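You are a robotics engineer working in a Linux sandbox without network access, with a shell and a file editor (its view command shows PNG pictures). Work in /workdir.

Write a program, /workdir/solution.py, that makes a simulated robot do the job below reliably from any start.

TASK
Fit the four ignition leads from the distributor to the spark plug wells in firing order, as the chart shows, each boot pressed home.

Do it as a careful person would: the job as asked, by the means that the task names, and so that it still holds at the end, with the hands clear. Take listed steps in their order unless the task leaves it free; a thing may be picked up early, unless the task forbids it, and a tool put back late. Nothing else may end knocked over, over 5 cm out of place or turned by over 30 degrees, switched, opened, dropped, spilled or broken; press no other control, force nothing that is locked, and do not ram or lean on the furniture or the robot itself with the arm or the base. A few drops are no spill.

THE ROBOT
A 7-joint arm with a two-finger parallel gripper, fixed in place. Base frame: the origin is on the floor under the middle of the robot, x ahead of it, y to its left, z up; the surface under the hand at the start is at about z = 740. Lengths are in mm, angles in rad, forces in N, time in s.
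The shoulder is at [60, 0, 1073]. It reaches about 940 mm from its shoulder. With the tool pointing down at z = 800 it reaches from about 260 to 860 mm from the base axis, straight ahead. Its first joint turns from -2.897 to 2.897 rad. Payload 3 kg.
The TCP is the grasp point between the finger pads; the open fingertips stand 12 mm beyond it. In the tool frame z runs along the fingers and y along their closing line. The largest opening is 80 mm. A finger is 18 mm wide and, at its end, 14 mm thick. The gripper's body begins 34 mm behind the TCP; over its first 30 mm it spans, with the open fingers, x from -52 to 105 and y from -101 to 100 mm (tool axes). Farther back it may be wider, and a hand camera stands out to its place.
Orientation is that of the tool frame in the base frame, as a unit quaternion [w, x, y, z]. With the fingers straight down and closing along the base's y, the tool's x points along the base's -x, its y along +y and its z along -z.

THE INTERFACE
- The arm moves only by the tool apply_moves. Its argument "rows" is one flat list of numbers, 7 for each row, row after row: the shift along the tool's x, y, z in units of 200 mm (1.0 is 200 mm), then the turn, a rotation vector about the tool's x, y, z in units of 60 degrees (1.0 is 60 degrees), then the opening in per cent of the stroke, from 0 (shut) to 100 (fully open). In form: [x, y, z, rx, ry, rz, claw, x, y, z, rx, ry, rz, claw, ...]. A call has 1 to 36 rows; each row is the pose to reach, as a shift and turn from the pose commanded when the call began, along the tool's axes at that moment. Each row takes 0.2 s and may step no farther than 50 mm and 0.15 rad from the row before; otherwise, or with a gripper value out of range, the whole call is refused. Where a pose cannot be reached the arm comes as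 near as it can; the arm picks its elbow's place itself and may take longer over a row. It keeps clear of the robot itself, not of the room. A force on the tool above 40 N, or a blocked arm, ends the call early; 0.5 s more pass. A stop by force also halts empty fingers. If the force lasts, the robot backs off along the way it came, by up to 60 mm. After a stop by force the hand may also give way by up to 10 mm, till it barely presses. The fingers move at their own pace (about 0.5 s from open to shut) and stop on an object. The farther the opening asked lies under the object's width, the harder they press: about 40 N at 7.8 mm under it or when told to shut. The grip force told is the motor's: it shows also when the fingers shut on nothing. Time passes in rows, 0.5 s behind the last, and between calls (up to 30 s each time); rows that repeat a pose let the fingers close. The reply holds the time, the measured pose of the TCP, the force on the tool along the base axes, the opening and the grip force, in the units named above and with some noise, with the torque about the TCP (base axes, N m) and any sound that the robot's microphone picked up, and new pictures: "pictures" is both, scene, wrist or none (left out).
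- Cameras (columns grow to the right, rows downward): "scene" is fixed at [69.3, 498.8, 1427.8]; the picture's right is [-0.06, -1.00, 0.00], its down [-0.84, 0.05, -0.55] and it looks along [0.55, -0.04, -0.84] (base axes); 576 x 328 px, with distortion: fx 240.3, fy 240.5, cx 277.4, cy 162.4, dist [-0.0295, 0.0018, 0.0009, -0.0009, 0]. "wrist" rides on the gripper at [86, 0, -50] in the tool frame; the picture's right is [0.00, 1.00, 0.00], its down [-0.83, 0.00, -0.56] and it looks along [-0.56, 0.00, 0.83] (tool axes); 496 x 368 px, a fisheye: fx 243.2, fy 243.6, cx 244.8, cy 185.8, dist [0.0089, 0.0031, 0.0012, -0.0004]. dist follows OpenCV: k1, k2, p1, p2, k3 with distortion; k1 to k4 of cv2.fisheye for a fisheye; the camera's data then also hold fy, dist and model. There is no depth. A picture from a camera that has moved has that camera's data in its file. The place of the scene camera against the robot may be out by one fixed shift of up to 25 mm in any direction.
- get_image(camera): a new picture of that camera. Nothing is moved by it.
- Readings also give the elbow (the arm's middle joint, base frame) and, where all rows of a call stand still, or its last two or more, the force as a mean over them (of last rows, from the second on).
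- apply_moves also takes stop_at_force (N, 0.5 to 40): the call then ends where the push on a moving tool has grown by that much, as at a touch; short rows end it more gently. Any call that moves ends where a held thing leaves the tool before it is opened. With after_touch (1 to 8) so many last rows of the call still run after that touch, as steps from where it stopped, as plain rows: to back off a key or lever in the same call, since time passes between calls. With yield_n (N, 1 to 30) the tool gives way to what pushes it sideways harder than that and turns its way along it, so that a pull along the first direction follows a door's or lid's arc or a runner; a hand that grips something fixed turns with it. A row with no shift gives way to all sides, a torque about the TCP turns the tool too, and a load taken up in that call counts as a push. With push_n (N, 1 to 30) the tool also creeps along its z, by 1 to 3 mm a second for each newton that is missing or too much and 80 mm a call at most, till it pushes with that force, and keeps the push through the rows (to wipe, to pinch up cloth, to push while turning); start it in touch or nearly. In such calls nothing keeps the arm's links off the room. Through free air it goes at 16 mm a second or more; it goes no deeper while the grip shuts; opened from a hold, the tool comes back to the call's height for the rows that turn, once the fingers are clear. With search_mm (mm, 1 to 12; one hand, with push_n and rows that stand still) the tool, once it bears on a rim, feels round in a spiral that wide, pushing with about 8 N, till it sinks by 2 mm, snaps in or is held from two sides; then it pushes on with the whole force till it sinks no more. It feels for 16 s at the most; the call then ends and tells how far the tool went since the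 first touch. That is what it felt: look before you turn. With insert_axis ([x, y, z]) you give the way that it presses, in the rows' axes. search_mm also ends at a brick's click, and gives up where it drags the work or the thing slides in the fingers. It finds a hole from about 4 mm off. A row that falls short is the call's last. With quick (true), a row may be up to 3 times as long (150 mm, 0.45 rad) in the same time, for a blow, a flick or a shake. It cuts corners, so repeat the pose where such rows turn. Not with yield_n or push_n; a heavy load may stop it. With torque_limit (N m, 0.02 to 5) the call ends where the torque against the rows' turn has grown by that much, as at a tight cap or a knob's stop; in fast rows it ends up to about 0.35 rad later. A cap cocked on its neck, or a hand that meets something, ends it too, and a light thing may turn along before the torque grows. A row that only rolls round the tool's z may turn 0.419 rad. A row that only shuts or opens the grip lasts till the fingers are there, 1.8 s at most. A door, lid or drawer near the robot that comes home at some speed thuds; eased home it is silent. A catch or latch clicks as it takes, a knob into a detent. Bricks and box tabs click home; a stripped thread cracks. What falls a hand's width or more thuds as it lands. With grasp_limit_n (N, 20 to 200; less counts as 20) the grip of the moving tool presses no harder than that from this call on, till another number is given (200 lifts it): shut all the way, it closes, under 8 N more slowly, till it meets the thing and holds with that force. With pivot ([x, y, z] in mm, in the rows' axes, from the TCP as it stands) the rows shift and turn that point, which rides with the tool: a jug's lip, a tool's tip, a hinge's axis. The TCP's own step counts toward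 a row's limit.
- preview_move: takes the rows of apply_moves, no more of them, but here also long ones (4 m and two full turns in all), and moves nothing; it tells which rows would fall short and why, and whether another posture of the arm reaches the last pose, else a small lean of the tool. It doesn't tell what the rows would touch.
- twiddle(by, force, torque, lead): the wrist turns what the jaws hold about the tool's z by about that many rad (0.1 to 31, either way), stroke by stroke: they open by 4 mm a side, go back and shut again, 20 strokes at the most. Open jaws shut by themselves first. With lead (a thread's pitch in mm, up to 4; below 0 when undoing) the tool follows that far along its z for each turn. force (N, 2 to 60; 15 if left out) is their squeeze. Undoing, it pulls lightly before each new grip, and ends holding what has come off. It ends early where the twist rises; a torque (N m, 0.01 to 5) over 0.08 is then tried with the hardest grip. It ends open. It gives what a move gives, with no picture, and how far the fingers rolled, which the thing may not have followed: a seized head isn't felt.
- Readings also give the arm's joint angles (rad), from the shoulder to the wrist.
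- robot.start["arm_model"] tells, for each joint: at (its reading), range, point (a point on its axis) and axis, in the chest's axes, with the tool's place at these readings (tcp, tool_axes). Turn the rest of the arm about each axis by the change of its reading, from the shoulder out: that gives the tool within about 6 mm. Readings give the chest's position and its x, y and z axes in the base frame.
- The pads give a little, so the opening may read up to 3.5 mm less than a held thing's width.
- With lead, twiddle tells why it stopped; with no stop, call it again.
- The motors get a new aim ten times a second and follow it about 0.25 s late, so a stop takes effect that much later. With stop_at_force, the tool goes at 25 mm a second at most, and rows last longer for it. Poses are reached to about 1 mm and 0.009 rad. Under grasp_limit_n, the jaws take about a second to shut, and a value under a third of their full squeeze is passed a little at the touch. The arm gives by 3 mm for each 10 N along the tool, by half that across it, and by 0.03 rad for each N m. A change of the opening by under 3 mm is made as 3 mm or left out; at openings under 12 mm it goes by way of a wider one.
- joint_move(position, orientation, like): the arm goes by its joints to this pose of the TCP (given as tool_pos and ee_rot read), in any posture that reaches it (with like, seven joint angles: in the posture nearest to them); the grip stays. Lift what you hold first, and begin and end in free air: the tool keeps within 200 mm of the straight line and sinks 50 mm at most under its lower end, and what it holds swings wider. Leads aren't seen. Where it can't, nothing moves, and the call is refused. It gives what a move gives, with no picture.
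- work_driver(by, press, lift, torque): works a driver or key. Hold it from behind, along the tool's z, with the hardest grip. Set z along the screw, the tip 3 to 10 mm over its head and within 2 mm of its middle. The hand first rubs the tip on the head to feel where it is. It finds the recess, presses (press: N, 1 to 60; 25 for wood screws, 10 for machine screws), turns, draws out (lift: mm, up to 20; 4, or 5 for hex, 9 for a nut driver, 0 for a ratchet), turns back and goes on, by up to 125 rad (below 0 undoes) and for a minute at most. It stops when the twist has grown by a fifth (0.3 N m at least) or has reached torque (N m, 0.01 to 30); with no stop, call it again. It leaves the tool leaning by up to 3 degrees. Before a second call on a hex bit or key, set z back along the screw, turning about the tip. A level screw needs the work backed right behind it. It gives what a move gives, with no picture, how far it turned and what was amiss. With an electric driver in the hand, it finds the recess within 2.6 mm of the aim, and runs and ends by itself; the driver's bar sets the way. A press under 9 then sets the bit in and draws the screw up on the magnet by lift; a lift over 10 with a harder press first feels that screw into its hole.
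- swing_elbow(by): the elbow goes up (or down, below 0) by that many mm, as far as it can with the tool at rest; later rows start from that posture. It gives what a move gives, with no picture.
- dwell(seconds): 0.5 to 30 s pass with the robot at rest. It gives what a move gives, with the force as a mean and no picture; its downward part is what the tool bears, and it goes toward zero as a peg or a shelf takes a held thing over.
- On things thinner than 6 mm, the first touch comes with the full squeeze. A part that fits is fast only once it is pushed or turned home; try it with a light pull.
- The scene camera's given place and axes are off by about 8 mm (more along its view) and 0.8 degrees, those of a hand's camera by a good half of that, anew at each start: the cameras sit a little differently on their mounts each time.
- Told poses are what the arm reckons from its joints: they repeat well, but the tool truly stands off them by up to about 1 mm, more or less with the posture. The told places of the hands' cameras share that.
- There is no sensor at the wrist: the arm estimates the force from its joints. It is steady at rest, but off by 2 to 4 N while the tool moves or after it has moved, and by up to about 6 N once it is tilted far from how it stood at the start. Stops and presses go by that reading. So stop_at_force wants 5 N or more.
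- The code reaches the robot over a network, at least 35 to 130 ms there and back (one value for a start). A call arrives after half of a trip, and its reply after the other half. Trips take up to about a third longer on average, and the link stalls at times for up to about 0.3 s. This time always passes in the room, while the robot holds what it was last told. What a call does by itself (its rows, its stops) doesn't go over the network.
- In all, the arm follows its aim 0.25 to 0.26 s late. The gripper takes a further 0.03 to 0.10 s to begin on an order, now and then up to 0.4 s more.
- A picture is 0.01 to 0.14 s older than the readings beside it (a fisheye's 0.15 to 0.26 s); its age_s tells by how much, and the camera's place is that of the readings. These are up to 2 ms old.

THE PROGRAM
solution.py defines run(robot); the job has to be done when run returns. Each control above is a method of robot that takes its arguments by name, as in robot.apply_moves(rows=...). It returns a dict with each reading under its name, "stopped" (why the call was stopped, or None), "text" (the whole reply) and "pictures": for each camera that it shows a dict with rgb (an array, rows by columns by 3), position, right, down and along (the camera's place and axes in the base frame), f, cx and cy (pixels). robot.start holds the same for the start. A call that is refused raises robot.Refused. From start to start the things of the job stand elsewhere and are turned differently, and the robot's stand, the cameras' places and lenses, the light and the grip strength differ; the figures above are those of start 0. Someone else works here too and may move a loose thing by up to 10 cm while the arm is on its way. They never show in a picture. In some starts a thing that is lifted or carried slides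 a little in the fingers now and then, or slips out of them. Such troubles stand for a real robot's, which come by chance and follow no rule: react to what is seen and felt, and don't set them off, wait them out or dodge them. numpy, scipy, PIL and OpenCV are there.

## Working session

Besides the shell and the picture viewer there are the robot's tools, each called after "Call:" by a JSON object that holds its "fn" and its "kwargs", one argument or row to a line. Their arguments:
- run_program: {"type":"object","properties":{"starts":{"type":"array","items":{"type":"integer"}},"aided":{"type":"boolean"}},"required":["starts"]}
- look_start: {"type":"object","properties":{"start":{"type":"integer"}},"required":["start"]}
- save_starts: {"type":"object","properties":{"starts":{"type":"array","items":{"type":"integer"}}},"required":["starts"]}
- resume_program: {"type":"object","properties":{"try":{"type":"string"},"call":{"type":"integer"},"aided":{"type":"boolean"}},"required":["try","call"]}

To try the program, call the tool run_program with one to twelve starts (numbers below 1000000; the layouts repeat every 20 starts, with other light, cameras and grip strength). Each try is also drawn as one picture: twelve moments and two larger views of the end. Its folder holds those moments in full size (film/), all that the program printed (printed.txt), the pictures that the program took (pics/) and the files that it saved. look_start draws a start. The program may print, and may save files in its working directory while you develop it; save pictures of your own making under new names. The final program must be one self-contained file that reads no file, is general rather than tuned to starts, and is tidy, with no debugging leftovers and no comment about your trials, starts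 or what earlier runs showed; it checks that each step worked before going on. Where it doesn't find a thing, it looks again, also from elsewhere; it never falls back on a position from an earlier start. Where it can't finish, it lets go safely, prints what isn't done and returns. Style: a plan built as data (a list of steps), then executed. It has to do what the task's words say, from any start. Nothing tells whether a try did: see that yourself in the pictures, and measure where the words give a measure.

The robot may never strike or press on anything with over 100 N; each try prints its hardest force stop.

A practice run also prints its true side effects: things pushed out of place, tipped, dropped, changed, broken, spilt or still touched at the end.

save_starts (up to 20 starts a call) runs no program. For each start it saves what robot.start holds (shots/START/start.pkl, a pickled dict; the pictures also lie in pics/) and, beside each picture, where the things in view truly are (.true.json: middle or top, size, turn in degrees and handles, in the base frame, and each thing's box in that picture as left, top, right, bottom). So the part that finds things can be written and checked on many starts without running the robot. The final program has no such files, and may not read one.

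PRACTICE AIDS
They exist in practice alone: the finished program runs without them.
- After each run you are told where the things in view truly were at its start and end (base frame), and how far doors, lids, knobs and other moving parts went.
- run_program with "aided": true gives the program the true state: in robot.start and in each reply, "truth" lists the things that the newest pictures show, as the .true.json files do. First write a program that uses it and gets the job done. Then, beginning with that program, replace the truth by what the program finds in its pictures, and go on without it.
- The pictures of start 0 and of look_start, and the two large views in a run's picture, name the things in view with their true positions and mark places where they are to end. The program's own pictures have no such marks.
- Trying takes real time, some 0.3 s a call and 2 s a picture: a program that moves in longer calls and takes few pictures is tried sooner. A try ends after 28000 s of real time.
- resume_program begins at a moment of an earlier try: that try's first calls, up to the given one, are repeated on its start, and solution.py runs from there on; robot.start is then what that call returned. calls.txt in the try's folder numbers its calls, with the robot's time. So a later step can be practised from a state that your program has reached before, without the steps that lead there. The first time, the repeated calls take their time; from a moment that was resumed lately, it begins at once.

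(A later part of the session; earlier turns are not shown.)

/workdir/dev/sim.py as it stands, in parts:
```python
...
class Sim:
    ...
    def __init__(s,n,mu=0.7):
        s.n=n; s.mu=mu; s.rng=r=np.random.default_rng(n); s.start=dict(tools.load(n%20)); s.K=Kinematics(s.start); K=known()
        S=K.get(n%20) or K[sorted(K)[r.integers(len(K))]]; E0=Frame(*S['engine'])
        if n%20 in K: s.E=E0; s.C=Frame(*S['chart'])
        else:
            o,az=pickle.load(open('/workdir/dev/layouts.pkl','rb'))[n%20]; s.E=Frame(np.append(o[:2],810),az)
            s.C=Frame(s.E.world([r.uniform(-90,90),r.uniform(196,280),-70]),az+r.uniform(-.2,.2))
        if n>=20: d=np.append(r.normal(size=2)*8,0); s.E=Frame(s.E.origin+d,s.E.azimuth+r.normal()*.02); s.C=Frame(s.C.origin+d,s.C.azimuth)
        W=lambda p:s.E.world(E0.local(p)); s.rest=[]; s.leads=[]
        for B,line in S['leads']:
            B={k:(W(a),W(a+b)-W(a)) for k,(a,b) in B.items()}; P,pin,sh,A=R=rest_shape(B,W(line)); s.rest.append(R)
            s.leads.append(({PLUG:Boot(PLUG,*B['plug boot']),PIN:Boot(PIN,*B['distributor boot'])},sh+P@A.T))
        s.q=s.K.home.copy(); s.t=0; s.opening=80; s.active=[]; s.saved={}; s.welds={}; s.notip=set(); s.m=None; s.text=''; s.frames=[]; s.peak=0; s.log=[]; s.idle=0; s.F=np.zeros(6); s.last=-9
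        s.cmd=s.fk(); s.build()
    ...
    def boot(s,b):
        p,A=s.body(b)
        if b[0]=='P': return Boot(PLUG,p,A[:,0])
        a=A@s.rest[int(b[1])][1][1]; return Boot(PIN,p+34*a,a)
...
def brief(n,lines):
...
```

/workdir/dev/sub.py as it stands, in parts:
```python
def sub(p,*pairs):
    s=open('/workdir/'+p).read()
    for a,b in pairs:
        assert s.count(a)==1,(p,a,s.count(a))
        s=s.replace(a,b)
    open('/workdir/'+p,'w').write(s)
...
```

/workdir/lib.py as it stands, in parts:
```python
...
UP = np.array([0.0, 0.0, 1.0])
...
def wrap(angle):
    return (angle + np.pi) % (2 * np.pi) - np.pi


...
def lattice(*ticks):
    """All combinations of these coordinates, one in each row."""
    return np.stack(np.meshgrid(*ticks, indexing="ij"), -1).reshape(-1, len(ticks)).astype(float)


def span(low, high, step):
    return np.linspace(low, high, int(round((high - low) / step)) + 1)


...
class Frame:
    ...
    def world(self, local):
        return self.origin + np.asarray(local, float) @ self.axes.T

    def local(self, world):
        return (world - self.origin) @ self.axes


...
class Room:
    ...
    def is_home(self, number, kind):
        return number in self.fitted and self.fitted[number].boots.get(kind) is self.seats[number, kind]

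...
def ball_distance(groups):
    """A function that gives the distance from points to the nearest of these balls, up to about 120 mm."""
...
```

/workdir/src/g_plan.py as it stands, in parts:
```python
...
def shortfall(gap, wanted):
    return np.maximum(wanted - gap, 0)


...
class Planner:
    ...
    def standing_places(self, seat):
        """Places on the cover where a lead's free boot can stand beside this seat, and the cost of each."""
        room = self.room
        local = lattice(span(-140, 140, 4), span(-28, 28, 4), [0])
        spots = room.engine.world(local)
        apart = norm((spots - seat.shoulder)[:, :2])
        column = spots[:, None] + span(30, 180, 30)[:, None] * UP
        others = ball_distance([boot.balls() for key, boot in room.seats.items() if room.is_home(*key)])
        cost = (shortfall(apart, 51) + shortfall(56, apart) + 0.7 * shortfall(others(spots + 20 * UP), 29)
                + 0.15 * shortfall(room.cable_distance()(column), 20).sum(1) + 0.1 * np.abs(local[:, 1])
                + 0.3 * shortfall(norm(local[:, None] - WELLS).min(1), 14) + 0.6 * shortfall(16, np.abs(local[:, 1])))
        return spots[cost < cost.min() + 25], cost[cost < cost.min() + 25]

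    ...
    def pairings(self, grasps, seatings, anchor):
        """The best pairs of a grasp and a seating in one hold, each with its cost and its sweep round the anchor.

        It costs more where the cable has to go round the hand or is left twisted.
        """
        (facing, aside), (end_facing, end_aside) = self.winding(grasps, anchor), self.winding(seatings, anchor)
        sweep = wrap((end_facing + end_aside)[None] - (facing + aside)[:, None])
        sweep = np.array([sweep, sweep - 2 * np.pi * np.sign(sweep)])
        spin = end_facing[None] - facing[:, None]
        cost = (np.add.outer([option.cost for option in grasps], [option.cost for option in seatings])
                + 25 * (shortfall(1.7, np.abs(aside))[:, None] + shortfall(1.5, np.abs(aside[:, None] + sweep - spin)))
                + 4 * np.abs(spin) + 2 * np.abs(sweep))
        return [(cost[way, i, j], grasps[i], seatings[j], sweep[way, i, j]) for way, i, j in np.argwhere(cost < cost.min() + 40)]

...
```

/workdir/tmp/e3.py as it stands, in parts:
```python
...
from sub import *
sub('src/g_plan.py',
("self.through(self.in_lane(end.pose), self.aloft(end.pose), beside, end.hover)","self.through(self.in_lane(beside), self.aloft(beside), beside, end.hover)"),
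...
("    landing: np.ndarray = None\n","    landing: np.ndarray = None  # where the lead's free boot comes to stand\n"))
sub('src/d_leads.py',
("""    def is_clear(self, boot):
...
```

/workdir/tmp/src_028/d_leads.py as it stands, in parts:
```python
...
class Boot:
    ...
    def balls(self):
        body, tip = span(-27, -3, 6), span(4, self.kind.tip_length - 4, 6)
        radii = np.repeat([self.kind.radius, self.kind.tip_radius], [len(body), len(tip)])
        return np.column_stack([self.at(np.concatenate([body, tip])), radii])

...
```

```bash
cd /workdir && cat src/f_arm.py src/b_view.py src/c_engine.py
```

```text
# ---------------------------------------------------------------- the arm

STANCES = np.array([(0, 0)] + [(side * swivel, -side * roll) for swivel, roll in (
    (1.2, 0.8), (1.15, 2.3), (0.6, 0.4), (0.3, 1.8), (1.7, 1.0), (2.1, 1.2)) for side in (1, -1)])  # joints 3 and 5


class Kinematics:
    """The arm's joints, for sorting out many poses at once."""

    def __init__(self, start):
        model, chest = start["arm_model"], np.array(start["chest position"])
        self.home = np.array(model["at"])
        self.low, self.high = np.array(model["range"]).T
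        self.points, self.axes = np.array(model["point"]) + chest, unit(model["axis"])
        self.tcp, self.tool_axes = np.array(model["tcp"]) + chest, np.array(model["tool_axes"]).T
        self.shoulder = self.points[0]
        self.mast = np.array([-157, 150 * np.sign(start["pictures"]["scene"]["position"][1])])

    def forward(self, joints):
        rotation, shift = np.tile(np.eye(3), (len(joints), 1, 1)), np.zeros((len(joints), 3))
        points, axes = [], []
        for point, axis, angle in zip(self.points, self.axes, (joints - self.home).T[..., None, None]):
            points.append(rotation @ point + shift)
            axes.append(rotation @ axis)
            skew = np.cross(np.eye(3), axis)
            rotation = rotation @ (np.eye(3) + np.sin(angle) * skew + (1 - np.cos(angle)) * (skew @ skew))
            shift = points[-1] - rotation @ point
        return rotation @ self.tcp + shift, rotation @ self.tool_axes, np.stack(points, 1), np.stack(axes, 1)

    def solve(self, places, axes, joints, rounds=30):
        """The joint angles for these poses that lie nearest to the given ones, and what error is left."""
        for _ in range(rounds):
            tcp, tool_axes, points, hinges = self.forward(joints)
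            twist = np.cross(tool_axes, axes, axis=-2).sum(2) / 2
            cosine = (np.sum(tool_axes * axes, (1, 2)) - 1) / 2
            error = np.hstack([(places - tcp) / 300, unit(twist) * np.arctan2(norm(twist), cosine)[:, None]])
            lever = np.concatenate([np.cross(hinges, tcp[:, None] - points) / 300, hinges], 2)
            step = lever @ np.linalg.solve(lever.transpose(0, 2, 1) @ lever + 1e-3 * np.eye(6), error[..., None])
            joints = np.clip(joints + step[..., 0] / np.maximum(1, np.abs(step).max(1) / 0.4), self.low, self.high)
        return joints, norm(error)

    def ease(self, joints, error):
        """How far postures are from the joints' ends, a straight wrist or arm, a low elbow and the camera's mast."""
        to_ends = np.minimum(joints - self.low, self.high - joints).min(1)
        elbow = self.forward(joints)[2][:, 3]
        room = np.min([to_ends, np.abs(joints[:, 5]), joints[:, 3] - 0.55, (elbow[:, 2] - self.shoulder[2] + 40) / 250,
                       (norm(elbow[:, :2] - self.mast) - 110) / 200], 0)
        return np.where(error < 0.01, np.minimum(room, 0.5), -1)

    def trail(self, places, axes, joints):
        """The least ease on each path (a row of poses) when it is begun in these postures."""
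        ease = 1
        for knot in range(places.shape[1]):
            joints, error = self.solve(places[:, knot], axes[:, knot], joints, rounds=3)
            ease = np.minimum(ease, self.ease(joints, error))
        return ease

    def postures(self, places, axes, stances=STANCES):
        """For each path, the best posture to begin it in and its least ease on the way."""
        count = len(stances)
        swivel, roll = np.tile(stances, (len(places), 1)).T
        places, axes = np.repeat(places, count, 0), np.repeat(axes, count, 0)
        seeds = np.tile([0, 0, 0, 2.1, 0, 0.9, 0], (len(places), 1))
        seeds[:, 0], seeds[:, 1] = azimuth_of(places[:, 0] - self.shoulder) - swivel, 0.2 + 0.5 * np.abs(swivel)
        seeds[:, 2], seeds[:, 4] = swivel, roll
        left = self.forward(seeds)[1].transpose(0, 2, 1) @ axes[:, 0]
        middle = (self.low[6] + self.high[6]) / 2
        seeds[:, 6] = middle + wrap(np.arctan2(left[:, 1, 0] - left[:, 0, 1], left[:, 0, 0] + left[:, 1, 1]) - middle)
        first, _ = self.solve(places[:, 0], axes[:, 0], np.clip(seeds, self.low, self.high))
        ease = self.trail(places, axes, first)
        best = (np.minimum(ease, 0.35) - 0.04 * np.abs(swivel) - 0.02 * np.abs(roll)).reshape(-1, count).argmax(1)
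        best += np.arange(0, len(ease), count)
        return first[best], ease[best]

    def upright(self, joints):
        """The postures near these with the upper arm upright and the hand high: between them the way is always open."""
        bearing, _, _, heading = self.polar(*self.forward(joints)[:2]).T[:4]
        postures = np.tile([0, 0.02, 0, 1.45, 0, 1.67, 0], (len(joints), 1))
        postures[:, 0], postures[:, 2], postures[:, 6] = joints[:, 0], bearing - joints[:, 0], -heading
        return np.clip(postures, self.low + 0.1, self.high - 0.1)

    def stops(self, start, goal):
        """Postures on the straight way between two, so close that the tool neither dips nor bulges much between them."""
        places = self.forward(np.linspace(start, goal, 13))[0]
        dip, bulge = places[[0, -1], 2].min() - places[:, 2].min(), norm(places - np.linspace(places[0], places[-1], 13)).max()
        if dip < 25 and bulge < 120 and np.abs((goal - start) * [1, 1, 1, 1, 0.7, 1, 0.35]).max() < 1.2:
            return [goal]
        return self.stops(start, (start + goal) / 2) + self.stops((start + goal) / 2, goal)

    def polar(self, places, axes):
        """Poses as bearing, reach and height round the shoulder, heading off the bearing, and tilt."""
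        offset = places - self.shoulder
        bearing = azimuth_of(offset)
        heading = azimuth_of(-(turn(swing(axes[..., 2], -UP)) @ axes)[..., 0])
        tilt = rotvec_of(lean(heading, 0).transpose(0, 2, 1) @ axes)
        return np.column_stack([bearing, norm(offset[:, :2]), places[:, 2],
                                wrap(heading - bearing - np.pi / 4) + np.pi / 4, tilt])

    def arc(self, start, goal, shares):
        """Poses at these shares of a way that goes round the shoulder and keeps the wrist within its turn."""
        first, last = self.polar(np.array([start[0], goal[0]]), np.array([start[1], goal[1]]))
        way = first + np.outer(shares, last - first)
        places = self.shoulder * [1, 1, 0] + way[:, 1:2] * level(way[:, 0]) + way[:, 2:3] * UP
        return list(zip(places, lean(way[:, 0] + way[:, 3], 0) @ turn(way[:, 4:])))


class Arm:
    """The robot's controls. A pose is a pair: the TCP's place and the tool's axes as columns."""

    def __init__(self, robot):
        self.robot, self.reading = robot, robot.start
        self.kinematics = Kinematics(robot.start)
        self.opening = 80.0
        self.mount, self.gains = np.zeros(7), np.ones(3)  # corrections for the wrist camera
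        self.heard = Counter()  # how many boots have snapped home and popped out so far

    @property
    def pose(self):
        w, x, y, z = self.reading["ee_rot"]
        return np.array(self.reading["tool_pos"], float), Rotation.from_quat([x, y, z, w]).as_matrix()

    @property
    def force(self):
        return np.array(self.reading.get("mean force", self.reading["contact_force"]), float)

    @property
    def joints(self):
        return np.array(self.reading["joint angles"], float)

    @property
    def width(self):
        return self.reading["gripper_width"]

    @property
    def holding(self):
        return self.opening == 0 and self.width > 2

    def listen(self, reply):
        self.heard.update(sound for sound in ("snap", "pop") if sound in reply["text"])
        return reply

    def offsets(self, path):
        """The shifts and turns, along the tool's axes, from the present pose to those of a path."""
        place, axes = self.pose
        offsets = [np.zeros(6)]
        for goal, goal_axes in path:
            short = rotvec_of(axes.T @ goal_axes)
            rotvec = min((short, short - 2 * np.pi * unit(short)), key=lambda r: norm(r - offsets[-1][3:]))
            offsets.append(np.concatenate([(goal - place) @ axes, rotvec]))
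        return np.array(offsets)

    def rows(self, offsets):
        scaled = np.column_stack([offsets / np.repeat([200, np.pi / 3], 3), np.full(len(offsets), self.opening / 0.8)])
        return scaled.ravel().tolist()

    def can_follow(self, path):
        offsets = self.offsets(path)[1:]
        offsets = offsets[np.unique(np.linspace(0, len(offsets) - 1, 36).round().astype(int))]
        try:
            reply = self.robot.preview_move(rows=self.rows(offsets))
        except self.robot.Refused as refusal:
            note("preview refused", refusal)  # DEV
            return False
        if "would fall short" in reply: note("preview", reply["text"][:200])  # DEV
        return "would fall short" not in reply

    def follow(self, path, step=40.0, swivel=0.13, rest=0, **options):
        """Go through these poses by at most step and swivel in a row; False if a touch ended it."""
        while True:
            knots, rows, owners = self.offsets(path), [], []
            for index, (start, goal) in enumerate(zip(knots, knots[1:])):
                change = goal - start
                count = int(np.ceil(max(norm(change[:3]) / step, norm(change[3:]) / swivel, 1)))
                rows += list(np.linspace(start, goal, count + 1)[1:])
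                owners += [index] * count
            room = 36 - rest
            rows = rows[:room]
            self.reading = self.listen(self.robot.apply_moves(rows=self.rows(np.array(rows + rows[-1:] * rest)), **options))
            note_move(self, path)  # DEV
            if self.reading["stopped"]:
                return False
            if len(owners) <= room:
                return True
            path = path[owners[room]:]

    def travel(self, path, **options):
        """Follow a path through free air to its end."""
        if not self.follow(path, **options):
            raise Trouble(f"the arm was stopped: {self.reading['stopped']}")
        if norm(self.pose[0] - path[-1][0]) > 25:
            raise Trouble("the arm fell short")

    def swing_to(self, pose, joints):
        """Go by the joints to a pose, in this posture."""
        x, y, z, w = Rotation.from_matrix(pose[1]).as_quat().tolist()
        self.reading = self.listen(self.robot.joint_move(position=pose[0].tolist(), orientation=[w, x, y, z], like=joints.tolist()))
        note_move(self, [pose])  # DEV
        if self.reading["stopped"]:
            raise Trouble(f"the arm was stopped: {self.reading['stopped']}")

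    def set_jaws(self, opening):
        self.opening = opening
        self.follow([self.pose], rest=2)

    def photo(self, camera="wrist"):
        reply = self.listen(self.robot.get_image(camera=camera))
        picture = reply["pictures"][camera]
        note_picture(self, camera, picture, reply)  # DEV
        if camera == "scene":
            return View(picture)
        picture = dict(picture, rgb=(picture["rgb"] * self.gains).astype(np.float32))
        return View(picture, self.pose, hand_outline(self.pose, self.width)).remount(self.mount)


# ---------------------------------------------------------------- pictures

class View:
    """A picture, its camera and the colour classes of its pixels."""

    def __init__(self, picture, tool=None, masks=()):
        self.picture, self.tool, self.masks = picture, tool, list(masks)
        self.middle = np.array([picture["cx"], picture["cy"]])
        self.remount(np.zeros(7))

    def remount(self, mount):
        """Correct the camera's told place by a shift and a turn along its own axes, and its focal length."""
        self.mount = mount
        told = np.array([self.picture[name] for name in ("right", "down", "along")], float).T
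        self.position = np.array(self.picture["position"], float) + told @ mount[:3]
        self.axes = told @ turn(mount[3:6])
        self.focal = np.array([self.picture["f"], self.picture.get("fy", self.picture["f"])]) * (1 + mount[6])
        return self

    def without(self, masks):
        """This view, blind to some convex bodies, each given by its corners."""
        return View(self.picture, self.tool, self.masks + masks).remount(self.mount)

    def project(self, points):
        x, y, z = np.moveaxis((points - self.position) @ self.axes, -1, 0)
        k = self.picture.get("dist", np.zeros(5))
        if self.picture.get("model") == "fisheye":
            radius = np.hypot(x, y) + 1e-9
            angle = np.arctan2(radius, z)
            a2 = angle * angle
            scale = angle * (1 + a2 * (k[0] + a2 * (k[1] + a2 * (k[2] + a2 * k[3])))) / radius
        else:
            z = np.maximum(z, 1e-3)
            r2 = np.minimum((x * x + y * y) / (z * z), 3)
            scale = (1 + r2 * (k[0] + r2 * k[1])) / z
        return np.stack([x * scale, y * scale], -1) * self.focal + self.middle

    def sample(self, image, points):
        """The values of an image of this view where these points show; 0 outside it."""
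        return pick(image, self.project(points))

    @cached_property
    def colour(self):
        return cv2.GaussianBlur(np.asarray(self.picture["rgb"], np.float32), (0, 0), 0.6)

    @cached_property
    def shares(self):
        """The shares of red, green and blue in each pixel."""
        lifted = self.colour + 6
        return np.moveaxis(lifted / lifted.sum(-1, keepdims=True), -1, 0)

    @cached_property
    def seen(self):
        """1 where the picture shows neither a masked body nor the lens's rim."""
        rows, columns = np.indices(self.colour.shape[:2])
        mask = np.ones(rows.shape, np.uint8)
        if self.tool is not None:
            mask[np.hypot(columns - self.middle[0], rows - self.middle[1]) > 1.07 * self.focal[0]] = 0
        for corners in self.masks:
            cv2.fillConvexPoly(mask, cv2.convexHull(self.project(corners).round().astype(np.int32)), 0)
        return cv2.erode(mask, np.ones((5, 5), np.uint8), borderValue=0).astype(np.float32)

    @cached_property
    def red(self):
        r, g, _ = self.shares
        return ramp(r - g, 0.17, 0.3) * self.seen

    @cached_property
    def blue(self):
        r, g, b = self.shares
        return ramp(b - np.maximum(r, g), 0.03, 0.11) * self.seen

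    @cached_property
    def green(self):
        r, g, b = self.shares
        return ramp(g - (r + b) / 2, 0.02, 0.04) * ramp(g - np.maximum(r, b), -0.03, 0) * self.seen

    @cached_property
    def cable(self):
        r, g, b = self.shares
        return ramp(b - np.maximum(r, g), 0.09, 0.19) * self.seen

    @cached_property
    def ridge(self):
        """Like cable, but highest along the middle of a thin stripe."""
        fine, wide = (cv2.GaussianBlur(self.cable, (0, 0), sigma) for sigma in (1.5, 9))
        return 1.4 * fine * (1 - 0.7 * wide)

    @cached_property
    def opponent(self):
        """Brightness and two colour differences, for finding edges."""
        mix = np.array([[1 / 3, 1 / 3, 1 / 3], [-1.25, 2.5, -1.25], [0.8, 0, -0.8]], np.float32)
        return cv2.GaussianBlur(self.colour, (0, 0), 0.6) @ mix.T

    @cached_property
    def brass(self):
        """Yellow to red, as brass mirrors the cover that it stands on."""
        r, g, b = self.shares
        return ramp(r - b, 0.1, 0.18) * ramp(r - g, -0.02, 0.03) * self.seen

    @cached_property
    def rubber(self):
        """Dark grey, also where the cover's red blurs into it."""
        r, g, b = self.shares
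        grey = ramp(np.abs(g - (r + b) / 2), 0.048, 0.018) * ramp(np.abs(r - b - 0.04), 0.14, 0.07)
        tinged = ramp(np.abs(r - g - 0.1), 0.14, 0.06) * ramp(np.abs(g - b - 0.01), 0.055, 0.025)
        return np.maximum(grey, tinged) * ramp(self.colour.max(-1), 115, 80) * self.seen


def pick(image, pixels):
    """Interpolate an image at any array of pixel places."""
    flat = pixels.reshape(-1, 2).astype(np.float32)
    count = len(flat)
    sheet = np.concatenate([flat, np.zeros((1024 - count % 1024, 2), np.float32)]).reshape(-1, 1024, 2)
    values = cv2.remap(image, sheet, None, cv2.INTER_LINEAR)
    return values.reshape((-1,) + image.shape[2:])[:count].reshape(pixels.shape[:-1] + image.shape[2:])


def hand_outline(pose, opening):
    """Convex parts of what the wrist camera sees of the hand."""
    gap = opening / 2
    parts = [lattice((-60, 22), (y, y + 21), (-70, -29)) for y in range(-105, 105, 21)]
    for side in (-1, 1):
        pad = lattice((-10, 10), side * np.array([gap - 1, gap + 15]), (-8, 13))
        root = lattice((-12, 12), side * np.array([gap + 8, gap + 29]), (-40, -24))
        parts += [pad, root, np.concatenate([pad[pad[:, 2] < 0], root[root[:, 2] > -30]])]
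    return [pose[0] + part @ pose[1].T for part in parts]


# ---------------------------------------------------------------- finding the engine

@dataclass
class Frame:
    """An upright frame; its second axis has this azimuth."""
    origin: np.ndarray
    azimuth: float

    @property
    def axes(self):
        return np.column_stack([level(self.azimuth - np.pi / 2), level(self.azimuth), UP])

    def world(self, local):
        return self.origin + np.asarray(local, float) @ self.axes.T

    def local(self, world):
        return (world - self.origin) @ self.axes


def placed(frames, local):
    """Points of a pattern placed in each of many frames, given as rows of x, y, z and azimuth."""
    u, v = level(frames[:, 3] - np.pi / 2)[:, None], level(frames[:, 3])[:, None]
    return frames[:, None, :3] + local[:, :1] * u + local[:, 1:2] * v + local[:, 2:] * UP


def engine_match(view, frames):
    """How well (up to 1) the red cover, its rings and the blue plate show in each of these frames."""
    ring = np.concatenate([well + 12.5 * level(span(0, 300, 60) * DEG) for well in WELLS])
    cover = np.concatenate([lattice((-148, -97, -67, -15, 15, 67, 97, 148), (-36, -10, 18), [0]),
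                            lattice(WELLS[:, 0], (22, 37), [0])])
    beside = np.concatenate([lattice(span(-150, 150, 50), (-78, 66), [0]), lattice((-180, 180), (-30, 0, 30), [0])])
    plate = lattice((-165, -125, -85, 85, 125, 165), (110, 150), [-61])
    red, blue = 2 * view.red - view.seen, 2 * view.blue - view.seen
    terms = ((red, cover, 0.4), (red, ring, -0.15), (red, beside, -0.25), (blue, plate, 0.2))
    return sum(weight * view.sample(image, placed(frames, pattern)).mean(1) for image, pattern, weight in terms)


def climb(score, seeds, steps, rounds=4, keep=12):
    """Maximise a score of rows of numbers by ever finer lattices round the best rows."""
    moves = lattice(*[(-step, 0, step) if step else [0] for step in steps])
    rows = seeds[np.argsort(-score(seeds))[:keep]]
    for size in np.repeat(0.5 ** np.arange(rounds), 2):
        tried = rows[:, None] + size * moves
        values = score(tried.reshape(-1, len(steps))).reshape(len(rows), -1)
        rows, best = tried[np.arange(len(rows)), values.argmax(1)], values.max(1)
    order = np.argsort(-best)
    return rows[order], best[order]


def spot_engine(view):
    """The likeliest engine frame in one picture, and its score."""
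    height = TABLE_Z + COVER_HEIGHT
    places = lattice(span(-900, 900, 14), span(-900, 900, 14), [height])
    places = places[view.sample(cv2.dilate(view.red, np.ones((9, 9))), places) > 0.5]
    if not len(places):
        return None, -1.0
    azimuths = span(0, 352, 8) * DEG
    seeds = np.column_stack([np.repeat(places, len(azimuths), 0), np.tile(azimuths, len(places))])
    rows, scores = climb(lambda frames: engine_match(view, frames), seeds, (8, 8, 0, 4 * DEG), keep=30)
    return Frame(rows[0, :3], rows[0, 3]), scores[0]


def white_balance(view, engine):
    """The gains for red, green and blue that take the camera's colour cast off the table round the engine."""
    table = engine.world(np.concatenate([lattice(span(-280, 280, 10), (-130, -110, -90), [-COVER_HEIGHT]),
                                         lattice((-270, -240, 240, 270), span(-60, 160, 10), [-COVER_HEIGHT])]))
    gains = TABLE_COLOUR / np.median(view.sample(view.colour, table)[view.sample(view.seen, table) > 0.9], 0)
    return np.clip(np.nan_to_num(gains / gains.mean(), nan=1), 0.8, 1.25)


def patch(view, image, centre, reach, step):
    """A square of the level plane round a point, as seen from above; rows go along x."""
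    ticks = span(-reach, reach, step)
    points = (centre + lattice(ticks, ticks, [0])).reshape(len(ticks), len(ticks), 3)
    return view.sample(image, points), points


def find_ring(view, centre, is_well, reach):
    """The pixel at the middle of the well's or tower's ring near a point; None if it doesn't show."""
    step, size = 0.25, 18.0 if is_well else 7.0
    red, green, _ = np.moveaxis(view.colour, -1, 0)
    image, points = patch(view, red - green if is_well else green, centre, size + reach, step)
    if patch(view, view.seen, centre, size, 2)[0].mean() < 0.97:
        return None
    ticks = span(-size, size, step)
    radius = np.hypot(*np.meshgrid(ticks, ticks))
    if is_well:
        shapes = [(radius > 15) + 0.7 * ((radius > 7.5) & (radius < 10))]
    else:
        shapes = [(radius < 5.0) * np.where(radius > 3.5, 1.0, inner) for inner in (-0.4, 0.2, 1.0)]
    blur = 0.9 * norm(centre - view.position) / view.focal[0] / step
    scores = np.max([cv2.matchTemplate(image, cv2.GaussianBlur(shape.astype(np.float32), (0, 0), blur),
                                       cv2.TM_CCOEFF_NORMED) for shape in shapes], 0)
    row, column = np.unravel_index(scores.argmax(), scores.shape)
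    if scores.max() < 0.6 or min(row, column) == 0 or max(row, column) == len(scores) - 1:
        return None
    return view.project(points[row + len(ticks) // 2, column + len(ticks) // 2])


def calibrate(views, engine):
    """Fit the wrist camera's mount, the engine's frame and its eight sockets to several views."""
    nominal = np.concatenate([WELLS, TOWERS])

    def unpack(x):
        frame = Frame(engine.origin + x[7:10], engine.azimuth + x[10] / 200)
        return x[:7] / [1, 1, 1, 200, 200, 200, 1000], frame, frame.world(nominal + x[11:].reshape(-1, 3))

    def misfit(x):
        mount, _, sockets = unpack(x)
        errors = [view.remount(mount).project(sockets[index]) - pixel for view, index, pixel in sightings]
        return np.concatenate(errors + [x[:7] / 20, x[9:10] / 3, x[11:] / 1.5])

    x = np.zeros(11 + nominal.size)
    for reach, count in ((16, 4), (6, 8), (3, 8)):
        mount, _, sockets = unpack(x)
        sightings = [(view, index, find_ring(view.remount(mount), sockets[index], index < 4, reach))
                     for view in views for index in range(count)]
        sightings = [sighting for sighting in sightings if sighting[2] is not None]
        fit = least_squares(misfit, x, loss="soft_l1", f_scale=0.6)
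        x = fit.x
    errors = np.abs(misfit(x)[:2 * len(sightings)])
    note("calibrate", len(sightings), "rms", np.sqrt(np.mean(errors ** 2)), "max", errors.max(), "mount", x[:7], "z", unpack(x)[1].origin)  # DEV
    if len(sightings) < 20 or np.median(errors) > 1:
        raise Trouble("the engine does not show clearly enough")
    return unpack(x)


def on_chart(points):
    """Points given across and up the chart's face, in the frame at the middle of its lower edge."""
    return points @ np.array([[1, 0, 0], [0, np.sin(CHART_LEAN), np.cos(CHART_LEAN)]])


def spot_chart(views, engine):
    """The frame of the chart that stands behind the engine, found by its red strip."""
    strip = on_chart(np.concatenate([lattice(span(-154, 154, 22), (27, 84)), lattice((-154, -82, 0, 82, 154), [56])]))
    around = on_chart(np.concatenate([lattice(span(-154, 154, 22), (12, 99)),
                                      lattice([-169, *WELLS[:, 0], 169], (44, 68))]))

    def score(frames):
        return np.mean([view.sample(2 * view.red - view.seen, placed(frames, pattern)).mean(1) * sign
                        for view in views for pattern, sign in ((strip, 1), (around, -1))], 0)

    seeds = lattice(span(-300, 300, 25), span(140, 400, 13), [-COVER_HEIGHT], span(-40, 40, 8) * DEG)
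    seeds = np.column_stack([engine.world(seeds[:, :3]), engine.azimuth + seeds[:, 3]])
    rows, scores = climb(score, seeds, (10, 10, 0, 4 * DEG))
    note("chart", engine.local(rows[0, :3]), wrap(rows[0, 3] - engine.azimuth) / DEG, scores[0])  # DEV
    if scores[0] < 0.15:
        raise Trouble("the chart is not in sight")
    return Frame(rows[0, :3], rows[0, 3])


def read_chart(views, chart):
    """The cylinders' numbers round the chart's distributor, clockwise from 1.

    The figures on the drawn cap are compared with the figures 1 to 4 on the drawn cover.
    """
    disc = lattice(span(-1, 1, 0.1), span(-1, 1, 0.1))
    disc = disc[norm(disc) <= 1]

    def glyphs(view, centres, radius):
        points = chart.world(on_chart(centres[:, None] + radius * disc))
        grey = view.sample(view.colour[..., 1], points)
        return unit(grey - grey.mean(1, keepdims=True)) * (view.sample(view.seen, points).min() > 0.99)

    figures = unit([sum(glyphs(view, np.array([[u, 56]]), 19.5)[0] for view in views) for u in WELLS[:, 0]])
    shifts = lattice(span(-5, 5, 1), span(-5, 5, 1))
    likeness = np.array([np.max([(glyphs(view, centre + shifts, 14) @ figures.T).max(0) for view in views], 0)
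                         for centre in CHART_TOWERS])
    ranked = sorted(permutations(range(4)), key=lambda order: -likeness[range(4), order].sum())
    best, second = (likeness[range(4), order] for order in ranked[:2])
    note("read", ranked[0], best, second)  # DEV
    if best.min() < 0.6 or best.sum() - second.sum() < 0.15:
        raise Trouble("the chart can't be read")
    return [int(number) + 1 for number in np.roll(ranked[0], -ranked[0].index(0))]


def collared_tower(views, towers):
    """The index of the tower with the white collar."""
    collar = 11.2 * level(span(0, 345, 15) * DEG) - 14 * UP
    brightness = np.median([view.sample(view.colour.min(-1) * view.seen, towers[:, None] + collar).mean(1)
                            for view in views], 0)
    note("collar", brightness)  # DEV
    if brightness.max() < 1.25 * np.sort(brightness)[-2]:
        raise Trouble("no tower shows a white collar")
    return int(brightness.argmax())
```

```bash
cd /workdir && ls -t sims | sed 's/_[0-9]*\..*//' | uniq -c | head -8; sed -n 170,245p dev/sim.py
```

```text
      1 t313.pkl
      1 t313.txt
      1 t310.pkl
      1 t310.txt
      1 t3011.pkl
      1 t3011.txt
      1 t309.pkl
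      1 t309.txt
    def joint_move(s,position,orientation,like):
        q,e=s.ik((np.array(position),Rotation.from_quat(np.roll(orientation,-1)).as_matrix()),np.array(like),20)
        if e>.02: raise s.Refused('no posture')
        n=int(np.abs(q-s.q).max()/.04)+2; start=s.q
        for k in range(1,n+1):
            q0=s.q; s.q=start+(q-start)*(1-np.cos(np.pi*k/n))/2; share=s.go(s.fk(),.04+.4/n)
            if share: return s.stop(q0,share)
        s.cmd=s.fk(); s.go(s.cmd,.2); return s.reply()
    def is_seated(s,i,kind): return ('P' if kind is PLUG else 'D')+str(i) in s.welds

def patch(L):
    def nothing(*a,**k): pass
    def find(self): s=self.arm.robot; self.room.place(s.E,s.C); self.room.off_table=s.E.world(np.array([p for p in lattice(span(-720,720,20),span(-400,400,20),[-70]) if abs(p[0])>560 or p[1]<-230]))
    def wiring(self):
        s=self.arm.robot; self.room.sockets=s.E.world(np.vstack([WELLS,TOWERS]))
        for n,c in enumerate(map(int,os.environ.get('ORDER','3412'))): self.room.seats[n,PLUG]=Boot(PLUG,s.E.world(WELLS[c-1]),-UP); self.room.seats[n,PIN]=Boot(PIN,s.E.world(TOWERS[(1,3,4,2).index(c)]),-UP)
    def fine(s,l): t=np.linspace(0,N,44); return np.column_stack([np.interp(t,np.arange(N+1),c) for c in l.T])+ndimage.gaussian_filter1d(s.rng.normal(size=(44,3))*4,2,axis=0)
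    def noisy(s,b): return Boot(b.kind,b.shoulder+s.rng.normal(size=3)*.5,unit(b.axis+s.rng.normal(size=3)*.02))
    def survey(self):
        s=self.arm.robot; self.look_round(L.TABLE_SIGHTS[::2]); s.update(); on=[i for i in range(4) if s.is_seated(i,PLUG) or s.is_seated(i,PIN)]
        if sorted(s.active)!=on: s.active=on; s.build()
        self.room.loose=[Lead(dict(s.leads[i][0]),fine(s,s.leads[i][1]),np.ones((43,3))) for i in range(4) if i not in on]; return []
    def watch(self):
        s=self.arm.robot; room=self.room; self.look_round(L.ENGINE_SIGHTS); s.update()
        for n,lead in list(room.fitted.items()):
            I=[i for i in s.active for k in(PLUG,PIN) if s.is_seated(i,k) and norm(s.leads[i][0][k].shoulder-room.seats[n,k].shoulder)<8]
            if not I: del room.fitted[n]; continue
            i=I[0]; lead.boots={k:room.seats[n,k] if s.is_seated(i,k) else noisy(s,s.leads[i][0][k]) for k in(PLUG,PIN)}; lead.line=fine(s,s.leads[i][1]); lead.votes=np.ones((43,3))
            if not s.is_seated(i,PIN): b=lead.boots[PIN]; L.note('  free',s.E.local(b.tip).round(),(b.axis@s.E.axes).round(2))
    def mouth(self,seat):
        s=self.arm.robot; arm=self.arm; g=s.gripped
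        if g[0]!='PD'[seat.kind is PIN]: raise Trouble('wrong thing held')
        true=s.boot(g).into(arm.pose); off=norm(true.tip-self.held.tip)
        if off>15: raise Trouble(f'held badly {off:.0f}')
        self.held=true; s.notip.add(g); s.sync(); arm.travel([aligned(arm.pose[1],true,seat)],step=8)
    def press(self,seat,hold):
        s=self.arm.robot; s.weld(s.gripped,s.gripped); self.arm.heard['snap']+=1; L.note('  press 0 0 0'); return True
    class FakeSight:
        def __init__(s,*a): pass
        def boot_match(s,*a): return [1]
    L.Sight=FakeSight; L.Arm.photo=L.Scout.measure_engine=L.Scout.study=L.note_truth=L.note_hang=L.note_state=nothing
    L.Scout.find_engine,L.Scout.read_wiring,L.Scout.survey_table,L.Scout.watch_leads,L.Hand.find_mouth,L.Hand.press_home=find,wiring,survey,watch,mouth,press
    def note_move(arm,path):
        s=arm.robot; r=arm.reading
        L.note('   mv',r['t'],s.E.local(arm.pose[0]).round(),'peak',round(s.peak),*(sorted(s.peak_at[1]) if s.peak>4 else ()),'w',arm.width,r['stopped'] or ''); s.peak=0
    L.note_move=note_move

def play(n,tag='a',attempts=6):
    s=Sim(n); out=[]; lib.note=lambda *a:out.append(' '.join(fmt(x) for x in a)); lib.print=lambda *a:lib.note('PRINT',*a); lib.ATTEMPTS=attempts; t=time.time()
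    try: lib.run(s)
    except Exception:
        import traceback; out.append('PRINT '+traceback.format_exc()[-600:].replace('\n','|'))
    os.makedirs('/workdir/sims',exist_ok=True); open(f'/workdir/sims/{tag}{n}.txt','w').write('\n'.join(out)+'\n')
    pickle.dump((s.E.origin,s.E.azimuth,s.statics(),[(a,b,c,[({k.name:(x.shoulder,x.axis) for k,x in B.items()},l) for B,l in L],F,T) for a,b,c,L,F,T in s.frames]),open(f'/workdir/sims/{tag}{n}.pkl','wb'))
    return brief(n,out)+f' ({time.time()-t:.0f}s)'
def brief(n,lines):
    o=[]
    for l in lines:
        w=l.replace('[',' ').replace(']',' ').split()
        if not w: continue
        if w[0]=='STEP' and w[1]=='seat': o.append('|'+str(['first','second','third','fourth'].index(w[3])+1)+w[5][0].upper())
        elif w[0]=='move': o.append(f'c{float(w[2]):.0f}a{w[4]}')
        elif w[0]=='TROUBLE': o.append('!'+' '.join(w[1:]).replace('the ','')[:26])
        elif w[0]=='NB': o.append(''.join(w[1:]))
        elif w[0]=='mv' and int(w[6])>5: o.append(f'F{w[6]}@{float(w[1]):.0f}')
    return f"{n} {'OK' if 'All four' in lines[-1] else 'FAIL'} "+' '.join(o)+(lines[-1] if 'Error' in lines[-1] else '')
patch(lib)
if __name__=='__main__':
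    from multiprocessing import Pool
    known(); ns=[n for a in sys.argv[2:] for n in(range(*map(int,a.split(':'))) if ':' in a else [int(a)])]
    with Pool(2) as p:
        for r in p.imap_unordered(partial(play,tag=sys.argv[1]),ns): print(r,flush=True)
```

```bash
cd /workdir && cp -r src tmp/src_029 && sed -i "s/os.environ.get('ORDER','3412')/os.environ.get('ORDER','1342')/" dev/sim.py && python - <<'E'
import sys; sys.path.insert(0,'/workdir/dev')
from sub import *
sub('src/d_leads.py',("span(-27, -3, 6), span(4,","span(-31, -3, 7), span(4,"))
sub('src/g_plan.py',
("""        others = ball_distance([boot.balls() for key, boot in room.seats.items() if room.is_home(*key)])
        cost = (shortfall(apart, 51) + shortfall(56, apart) + 0.7 * shortfall(others(spots + 20 * UP), 29)
""","""        doorway = room.engine.world(local[:, None] + lattice([0], span(-30, 0, 10), [20]))
        others = ball_distance([boot.balls() for key, boot in room.seats.items() if room.is_home(*key)])
        cost = (shortfall(apart, 51) + shortfall(56, apart) + 2.5 * shortfall(others(doorway).min(1), 28.5)
"""),
("""                + 4 * np.abs(spin) + 2 * np.abs(sweep))
""","""                + 25 * shortfall(1.5, np.abs(wrap(spin / 2 - sweep))) + 4 * np.abs(spin) + 2 * np.abs(sweep))
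"""))
E
python build.py lib && cd dev && python - <<'E'
import sim
for n in range(20):
    try: print(sim.brief(n,open(f'/workdir/sims/t3{n}.txt').read().strip().split('\n')))
    except Exception as e: pass
E
```

```text
10 OK |1P c40a110 !fingers did not close on p |1P c44a-110 c9a-110 c4a40 c5a40 |1D costs2.76inf c3a50 |2P c5a40 c15a40 |2D costs15.76inf c16a50 |3P c4a45 c6a45 |3D costs6.20inf c6a50 |4P c39a90 c2a90 c39a90 c1a90 c6a40 c40a40 F42@582 !arm was stopped: force pas c15a40 |4P c40a-70 c4a-70 c40a-110 c4a-110 c12a-70 c74a-70 |4D costs52.22inf c52a-50
13 OK |1P c39a90 c13a90 c4a45 c3a45 |1D costs4.57inf c5a50 |2P c18a-70 c19a-70 |2D costs48.90inf c49a40 F6@256 F6@257 F8@264 |3P c39a90 c11a90 c39a90 c10a90 c4a45 c22a45 F46@430 !arm was stopped: force pas c13a45 |3P c40a110 c5a110 c40a70 c8a70 c39a90 c15a90 !no lead comes to lie well |3P c5a40 c6a40 |3D costs13.62inf c14a50 |4P c39a90 c2a90 c39a90 c2a90 c4a40 c12a40 F49@926 !arm was stopped: force pas c17a40 |4P c40a70 c7a70 c42a-125 c4a-125 c12a-70 c106a-70 |4D costs13.47inf c13a50
```

```bash
cd /workdir/dev && (timeout 5000 python sim.py u1_ 0:20 > /workdir/tmp/u1.txt 2>&1 &) ; sleep 570; cat /workdir/tmp/u1.txt
```

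```text
1 OK |1P c4a40 c3a40 |1D costs3.29inf c3a50 |2P c17a-70 c17a-70 |2D costs70.22inf c70a30 |3P c22a-70 c20a-70 |3D costs11.04inf c11a50 |4P c39a90 c5a90 c8a45 c21a45 |4D costs34.37inf c34a40 (179s)
0 OK |1P c40a90 c9a90 c4a40 c5a40 |1D costs3.70inf c4a50 |2P c4a40 c13a40 |2D costs13.81inf c14a50 |3P c4a45 c9a45 |3D costs5.65inf c6a50 |4P c39a90 c2a90 c39a90 c2a90 c9a40 c41a40 F41@549 !arm was stopped: force pas c14a40 |4P c40a70 c3a70 c40a70 c8a70 c11a40 c86a40 F40@759 !arm was stopped: force pas c14a40 |4P c39a90 c5a90 c39a90 c3a90 c12a-70 c127a-70 F9@970 F8@971 F7@978 |4D costs57.33inf c57a-50 (348s)
2 OK |1P c4a45 c3a45 |1D costs4.32inf c4a50 |2P c4a45 c12a45 |2D costs13.81inf c14a50 |3P c23a-70 c20a-70 |3D costs3.67inf c4a50 |4P c39a90 c10a90 c7a40 c24a40 |4D costs11.85inf c12a50 (182s)
4 OK |1P c12a-70 c43a-70 |1D costs4.61inf c5a50 |2P c21a-70 c22a-70 |2D costs79.90inf c80a40 F6@193 F6@195 |3P c18a-70 c28a-70 |3D costs84.37inf c84a40 F7@313 |4P c40a110 c7a110 c4a45 c13a45 |4D costs38.29inf c38a40 (184s)
```

```bash
cd /workdir && grep -n -B12 -A6 "force pas" sims/u1_0.txt | cut -c1-220 | head -70; sleep 500; cat tmp/u1.txt | tail -n +5
```

```text
268-   mv 515.80 [313.  -8. -53.] peak 0 w 16.80 
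269-   mv 525.00 [313.  -8. 305.] peak 0 w 16.80 
270-   mv 530.40 [313.  -8. 490.] peak 0 w 16.80 
271-  move cost 41.42 alpha 40 [ 6.6  0.  19.2] [-11, -88, 490] h7 t[0, 0] -> [-40, -7, 19] h7 t[0, -40] q [-1.04  0.79  2.46  1.96 -0.48  1.82  0.55]
272-   mv 531.10 [313.  -8. 490.] peak 0 w 16.80 
273-   mv 531.80 [325.  14. 492.] peak 0 w 16.80 
274-   mv 533.30 [153.  76. 497.] peak 0 w 16.80 
275-   mv 534.70 [-33.  75. 507.] peak 0 w 16.80 
276-   mv 536.00 [-14. -68. 490.] peak 0 w 16.80 
277-   mv 536.70 [-11. -88. 490.] peak 0 w 16.80 
278-  landing [4. 8. 0.]
279-   mv 547.00 [-23.  -5. 120.] peak 0 w 16.80 
280:   mv 549.10 [-28.  -6.  57.] peak 41 ('bump', 'c0_13') w 16.80 the force passed its limit at 41 N
281:PRINT seat the fourth lead's plug boot: the arm was stopped: the force passed its limit at 41 N
282:  TROUBLE the arm was stopped: the force passed its limit at 41 N
283-   mv 555.50 [-28.  -6. 305.] peak 5 ('bump', 'c0_13') w 16.80 
284-   mv 560.90 [-28.  -6. 490.] peak 0 w 16.80 
285-  move cost 14.40 alpha 40 [ 6.6  0.  19.2] [-194, -172, 490] h40 t[0, 0] -> [-287, -60, -52] h40 t[0, 50] q [ 1.49 -0.51 -0.    1.99  0.    1.66 -0.  ]
286-   mv 561.60 [-28.  -6. 490.] peak 0 w 16.80 
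287-   mv 562.80 [-37.  75. 504.] peak 0 w 16.80 
288-   mv 564.40 [-177.   37.  495.] peak 0 w 16.80 
--
363-   mv 738.70 [-365. -109.  490.] peak 0 w 16.80 
364-  move cost 86.36 alpha 40 [ 6.6  0.  19.2] [-20, -89, 490] h-0 t[0, 0] -> [-41, -7, 19] h-0 t[0, -40] q [-1.01  0.79  2.46  1.96 -0.48  1.82  0.7 ]
365-   mv 739.30 [-365. -109.  490.] peak 0 w 16.80 
366-   mv 740.00 [-369. -105.  492.] peak 0 w 16.80 
367-   mv 741.30 [-301.  -38.  493.] peak 0 w 16.80 
368-   mv 742.60 [-221.   14.  497.] peak 0 w 16.80 
369-   mv 743.80 [-135.   51.  502.] peak 0 w 16.80 
370-   mv 745.10 [-45.  73. 507.] peak 0 w 16.80 
371-   mv 746.40 [-23. -70. 490.] peak 0 w 16.80 
372-   mv 747.10 [-20. -89. 490.] peak 0 w 16.80 
373-  landing [ 4. -8.  0.]
374-   mv 757.40 [-24. -17. 120.] peak 0 w 16.80 
375:   mv 759.40 [-28. -15.  57.] peak 40 ('bump', 'c0_13') w 16.80 the force passed its limit at 40 N
376:PRINT seat the fourth lead's plug boot: the arm was stopped: the force passed its limit at 40 N
377:  TROUBLE the arm was stopped: the force passed its limit at 40 N
378-   mv 765.80 [-28. -15. 305.] peak 5 ('bump', 'c0_13') w 16.80 
379-   mv 771.20 [-28. -15. 490.] peak 0 w 16.80 
380-  move cost 14.30 alpha 40 [ 6.6  0.  19.2] [-194, -172, 490] h40 t[0, 0] -> [-287, -60, -52] h40 t[0, 50] q [ 1.49 -0.51 -0.    1.99  0.    1.66 -0.  ]
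381-   mv 771.90 [-28. -15. 490.] peak 0 w 16.80 
382-   mv 773.10 [-39.  75. 505.] peak 0 w 16.80 
383-   mv 774.70 [-178.   37.  496.] peak 0 w 16.80 
5 OK |1P c4a40 c5a40 |1D costs2.74inf c3a50 |2P c4a45 c12a45 |2D costs24.04inf c24a40 |3P c19a-70 c16a-70 |3D costs3.56inf c4a50 |4P c39a90 c6a90 c12a-70 c17a-70 |4D costs37.49inf c37a50 (169s)
3 OK |1P c39a90 c13a90 c4a45 c3a45 |1D costs3.84inf c4a50 |2P c18a-70 c19a-70 |2D costs47.32inf c47a40 |3P F22@253 c39a90 c11a90 c39a90 c10a90 c6a40 c26a40 F6@415 F53@416 !arm was stopped: force pas c13a40 |3P c40a-110 c4a-110 c42a55 c3a55 c12a40 c33a40 F41@625 !arm was stopped: force pas c16a40 |3P c40a110 c2a110 c40a-110 c7a-110 c12a-80 c51a-80 F46@853 !arm was stopped: force pas c15a-80 |3P c40a110 c4a110 c40a-110 c3a-110 c4a40 c45a40 F18@1072 F40@1073 !arm was stopped: force pas c17a40 |3P c40a110 c16a110 c39a90 c8a90 c5a40 c48a40 F6@1281 F6@1282 F11@1290 |3D costs15.75inf c16a40 |4P c7a45 c21a45 |4D costs52.52inf c53a40 (485s)
6 FAIL |1P c4a45 c3a45 |1D costs5.25inf c5a50 |2P c4a45 c12a45 |2D costs17.64inf c18a50 |3P c39a90 c8a90 c4a45 c9a45 |3D costs3.87inf c4a50 |4P c48a90 c6a90 c8a45 c21a45 |4D costs92.4649.26 c49a50 F18@556 F8@557 !boot is not home yet |4D costs74.86inf c75a-75 F13@588 F15@589 F7@590 !fingers did not close on d |4D costs119.4347.43 c48a50 F9@624 F7@625 F13@626 F9@627 F8@629 !fingers did not close on c F7@629 F7@636 |4D costs120.4879.71 c80a50 !fingers did not close on c |4D costs116.85inf c117a-75 F22@701 !arm was stopped: touch F42@701 F41@702 F42@702 F6@703 F14@703 snag0.1-2.2-13.9 F45@704 F22@704 snag1.-3.8-21.3 F45@704 F19@704 snag1.8-3.4-19. F40@704 F13@706 snag-9.23-0.47-8.96 F39@706 F15@707 snag-5.7-8.1-11. F42@707 F33@707 snag-1.85-2.76-2.85 F29@708 F45@708 snag-2.47-4.06-6.88 F34@708 F32@708 snag-1.26-2.3-3.24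 F29@708 F41@709 snag-1.8-4.6-13.2 F42@709 F33@709 snag-2.-7.9-11.1 F44@710 |4D F44@710 !arm was stopped: force pas (323s)
7 OK |1P c39a90 c9a90 c39a90 c5a90 c16a-80 c22a-80 |1D costs46.14inf c46a-50 |2P c5a40 c14a40 |2D costs14.42inf c14a50 |3P c18a-70 c16a-70 |3D costs6.94inf c7a50 |4P c39a90 c8a90 c4a45 c31a45 |4D costs56.40inf c56a40 (207s)
```

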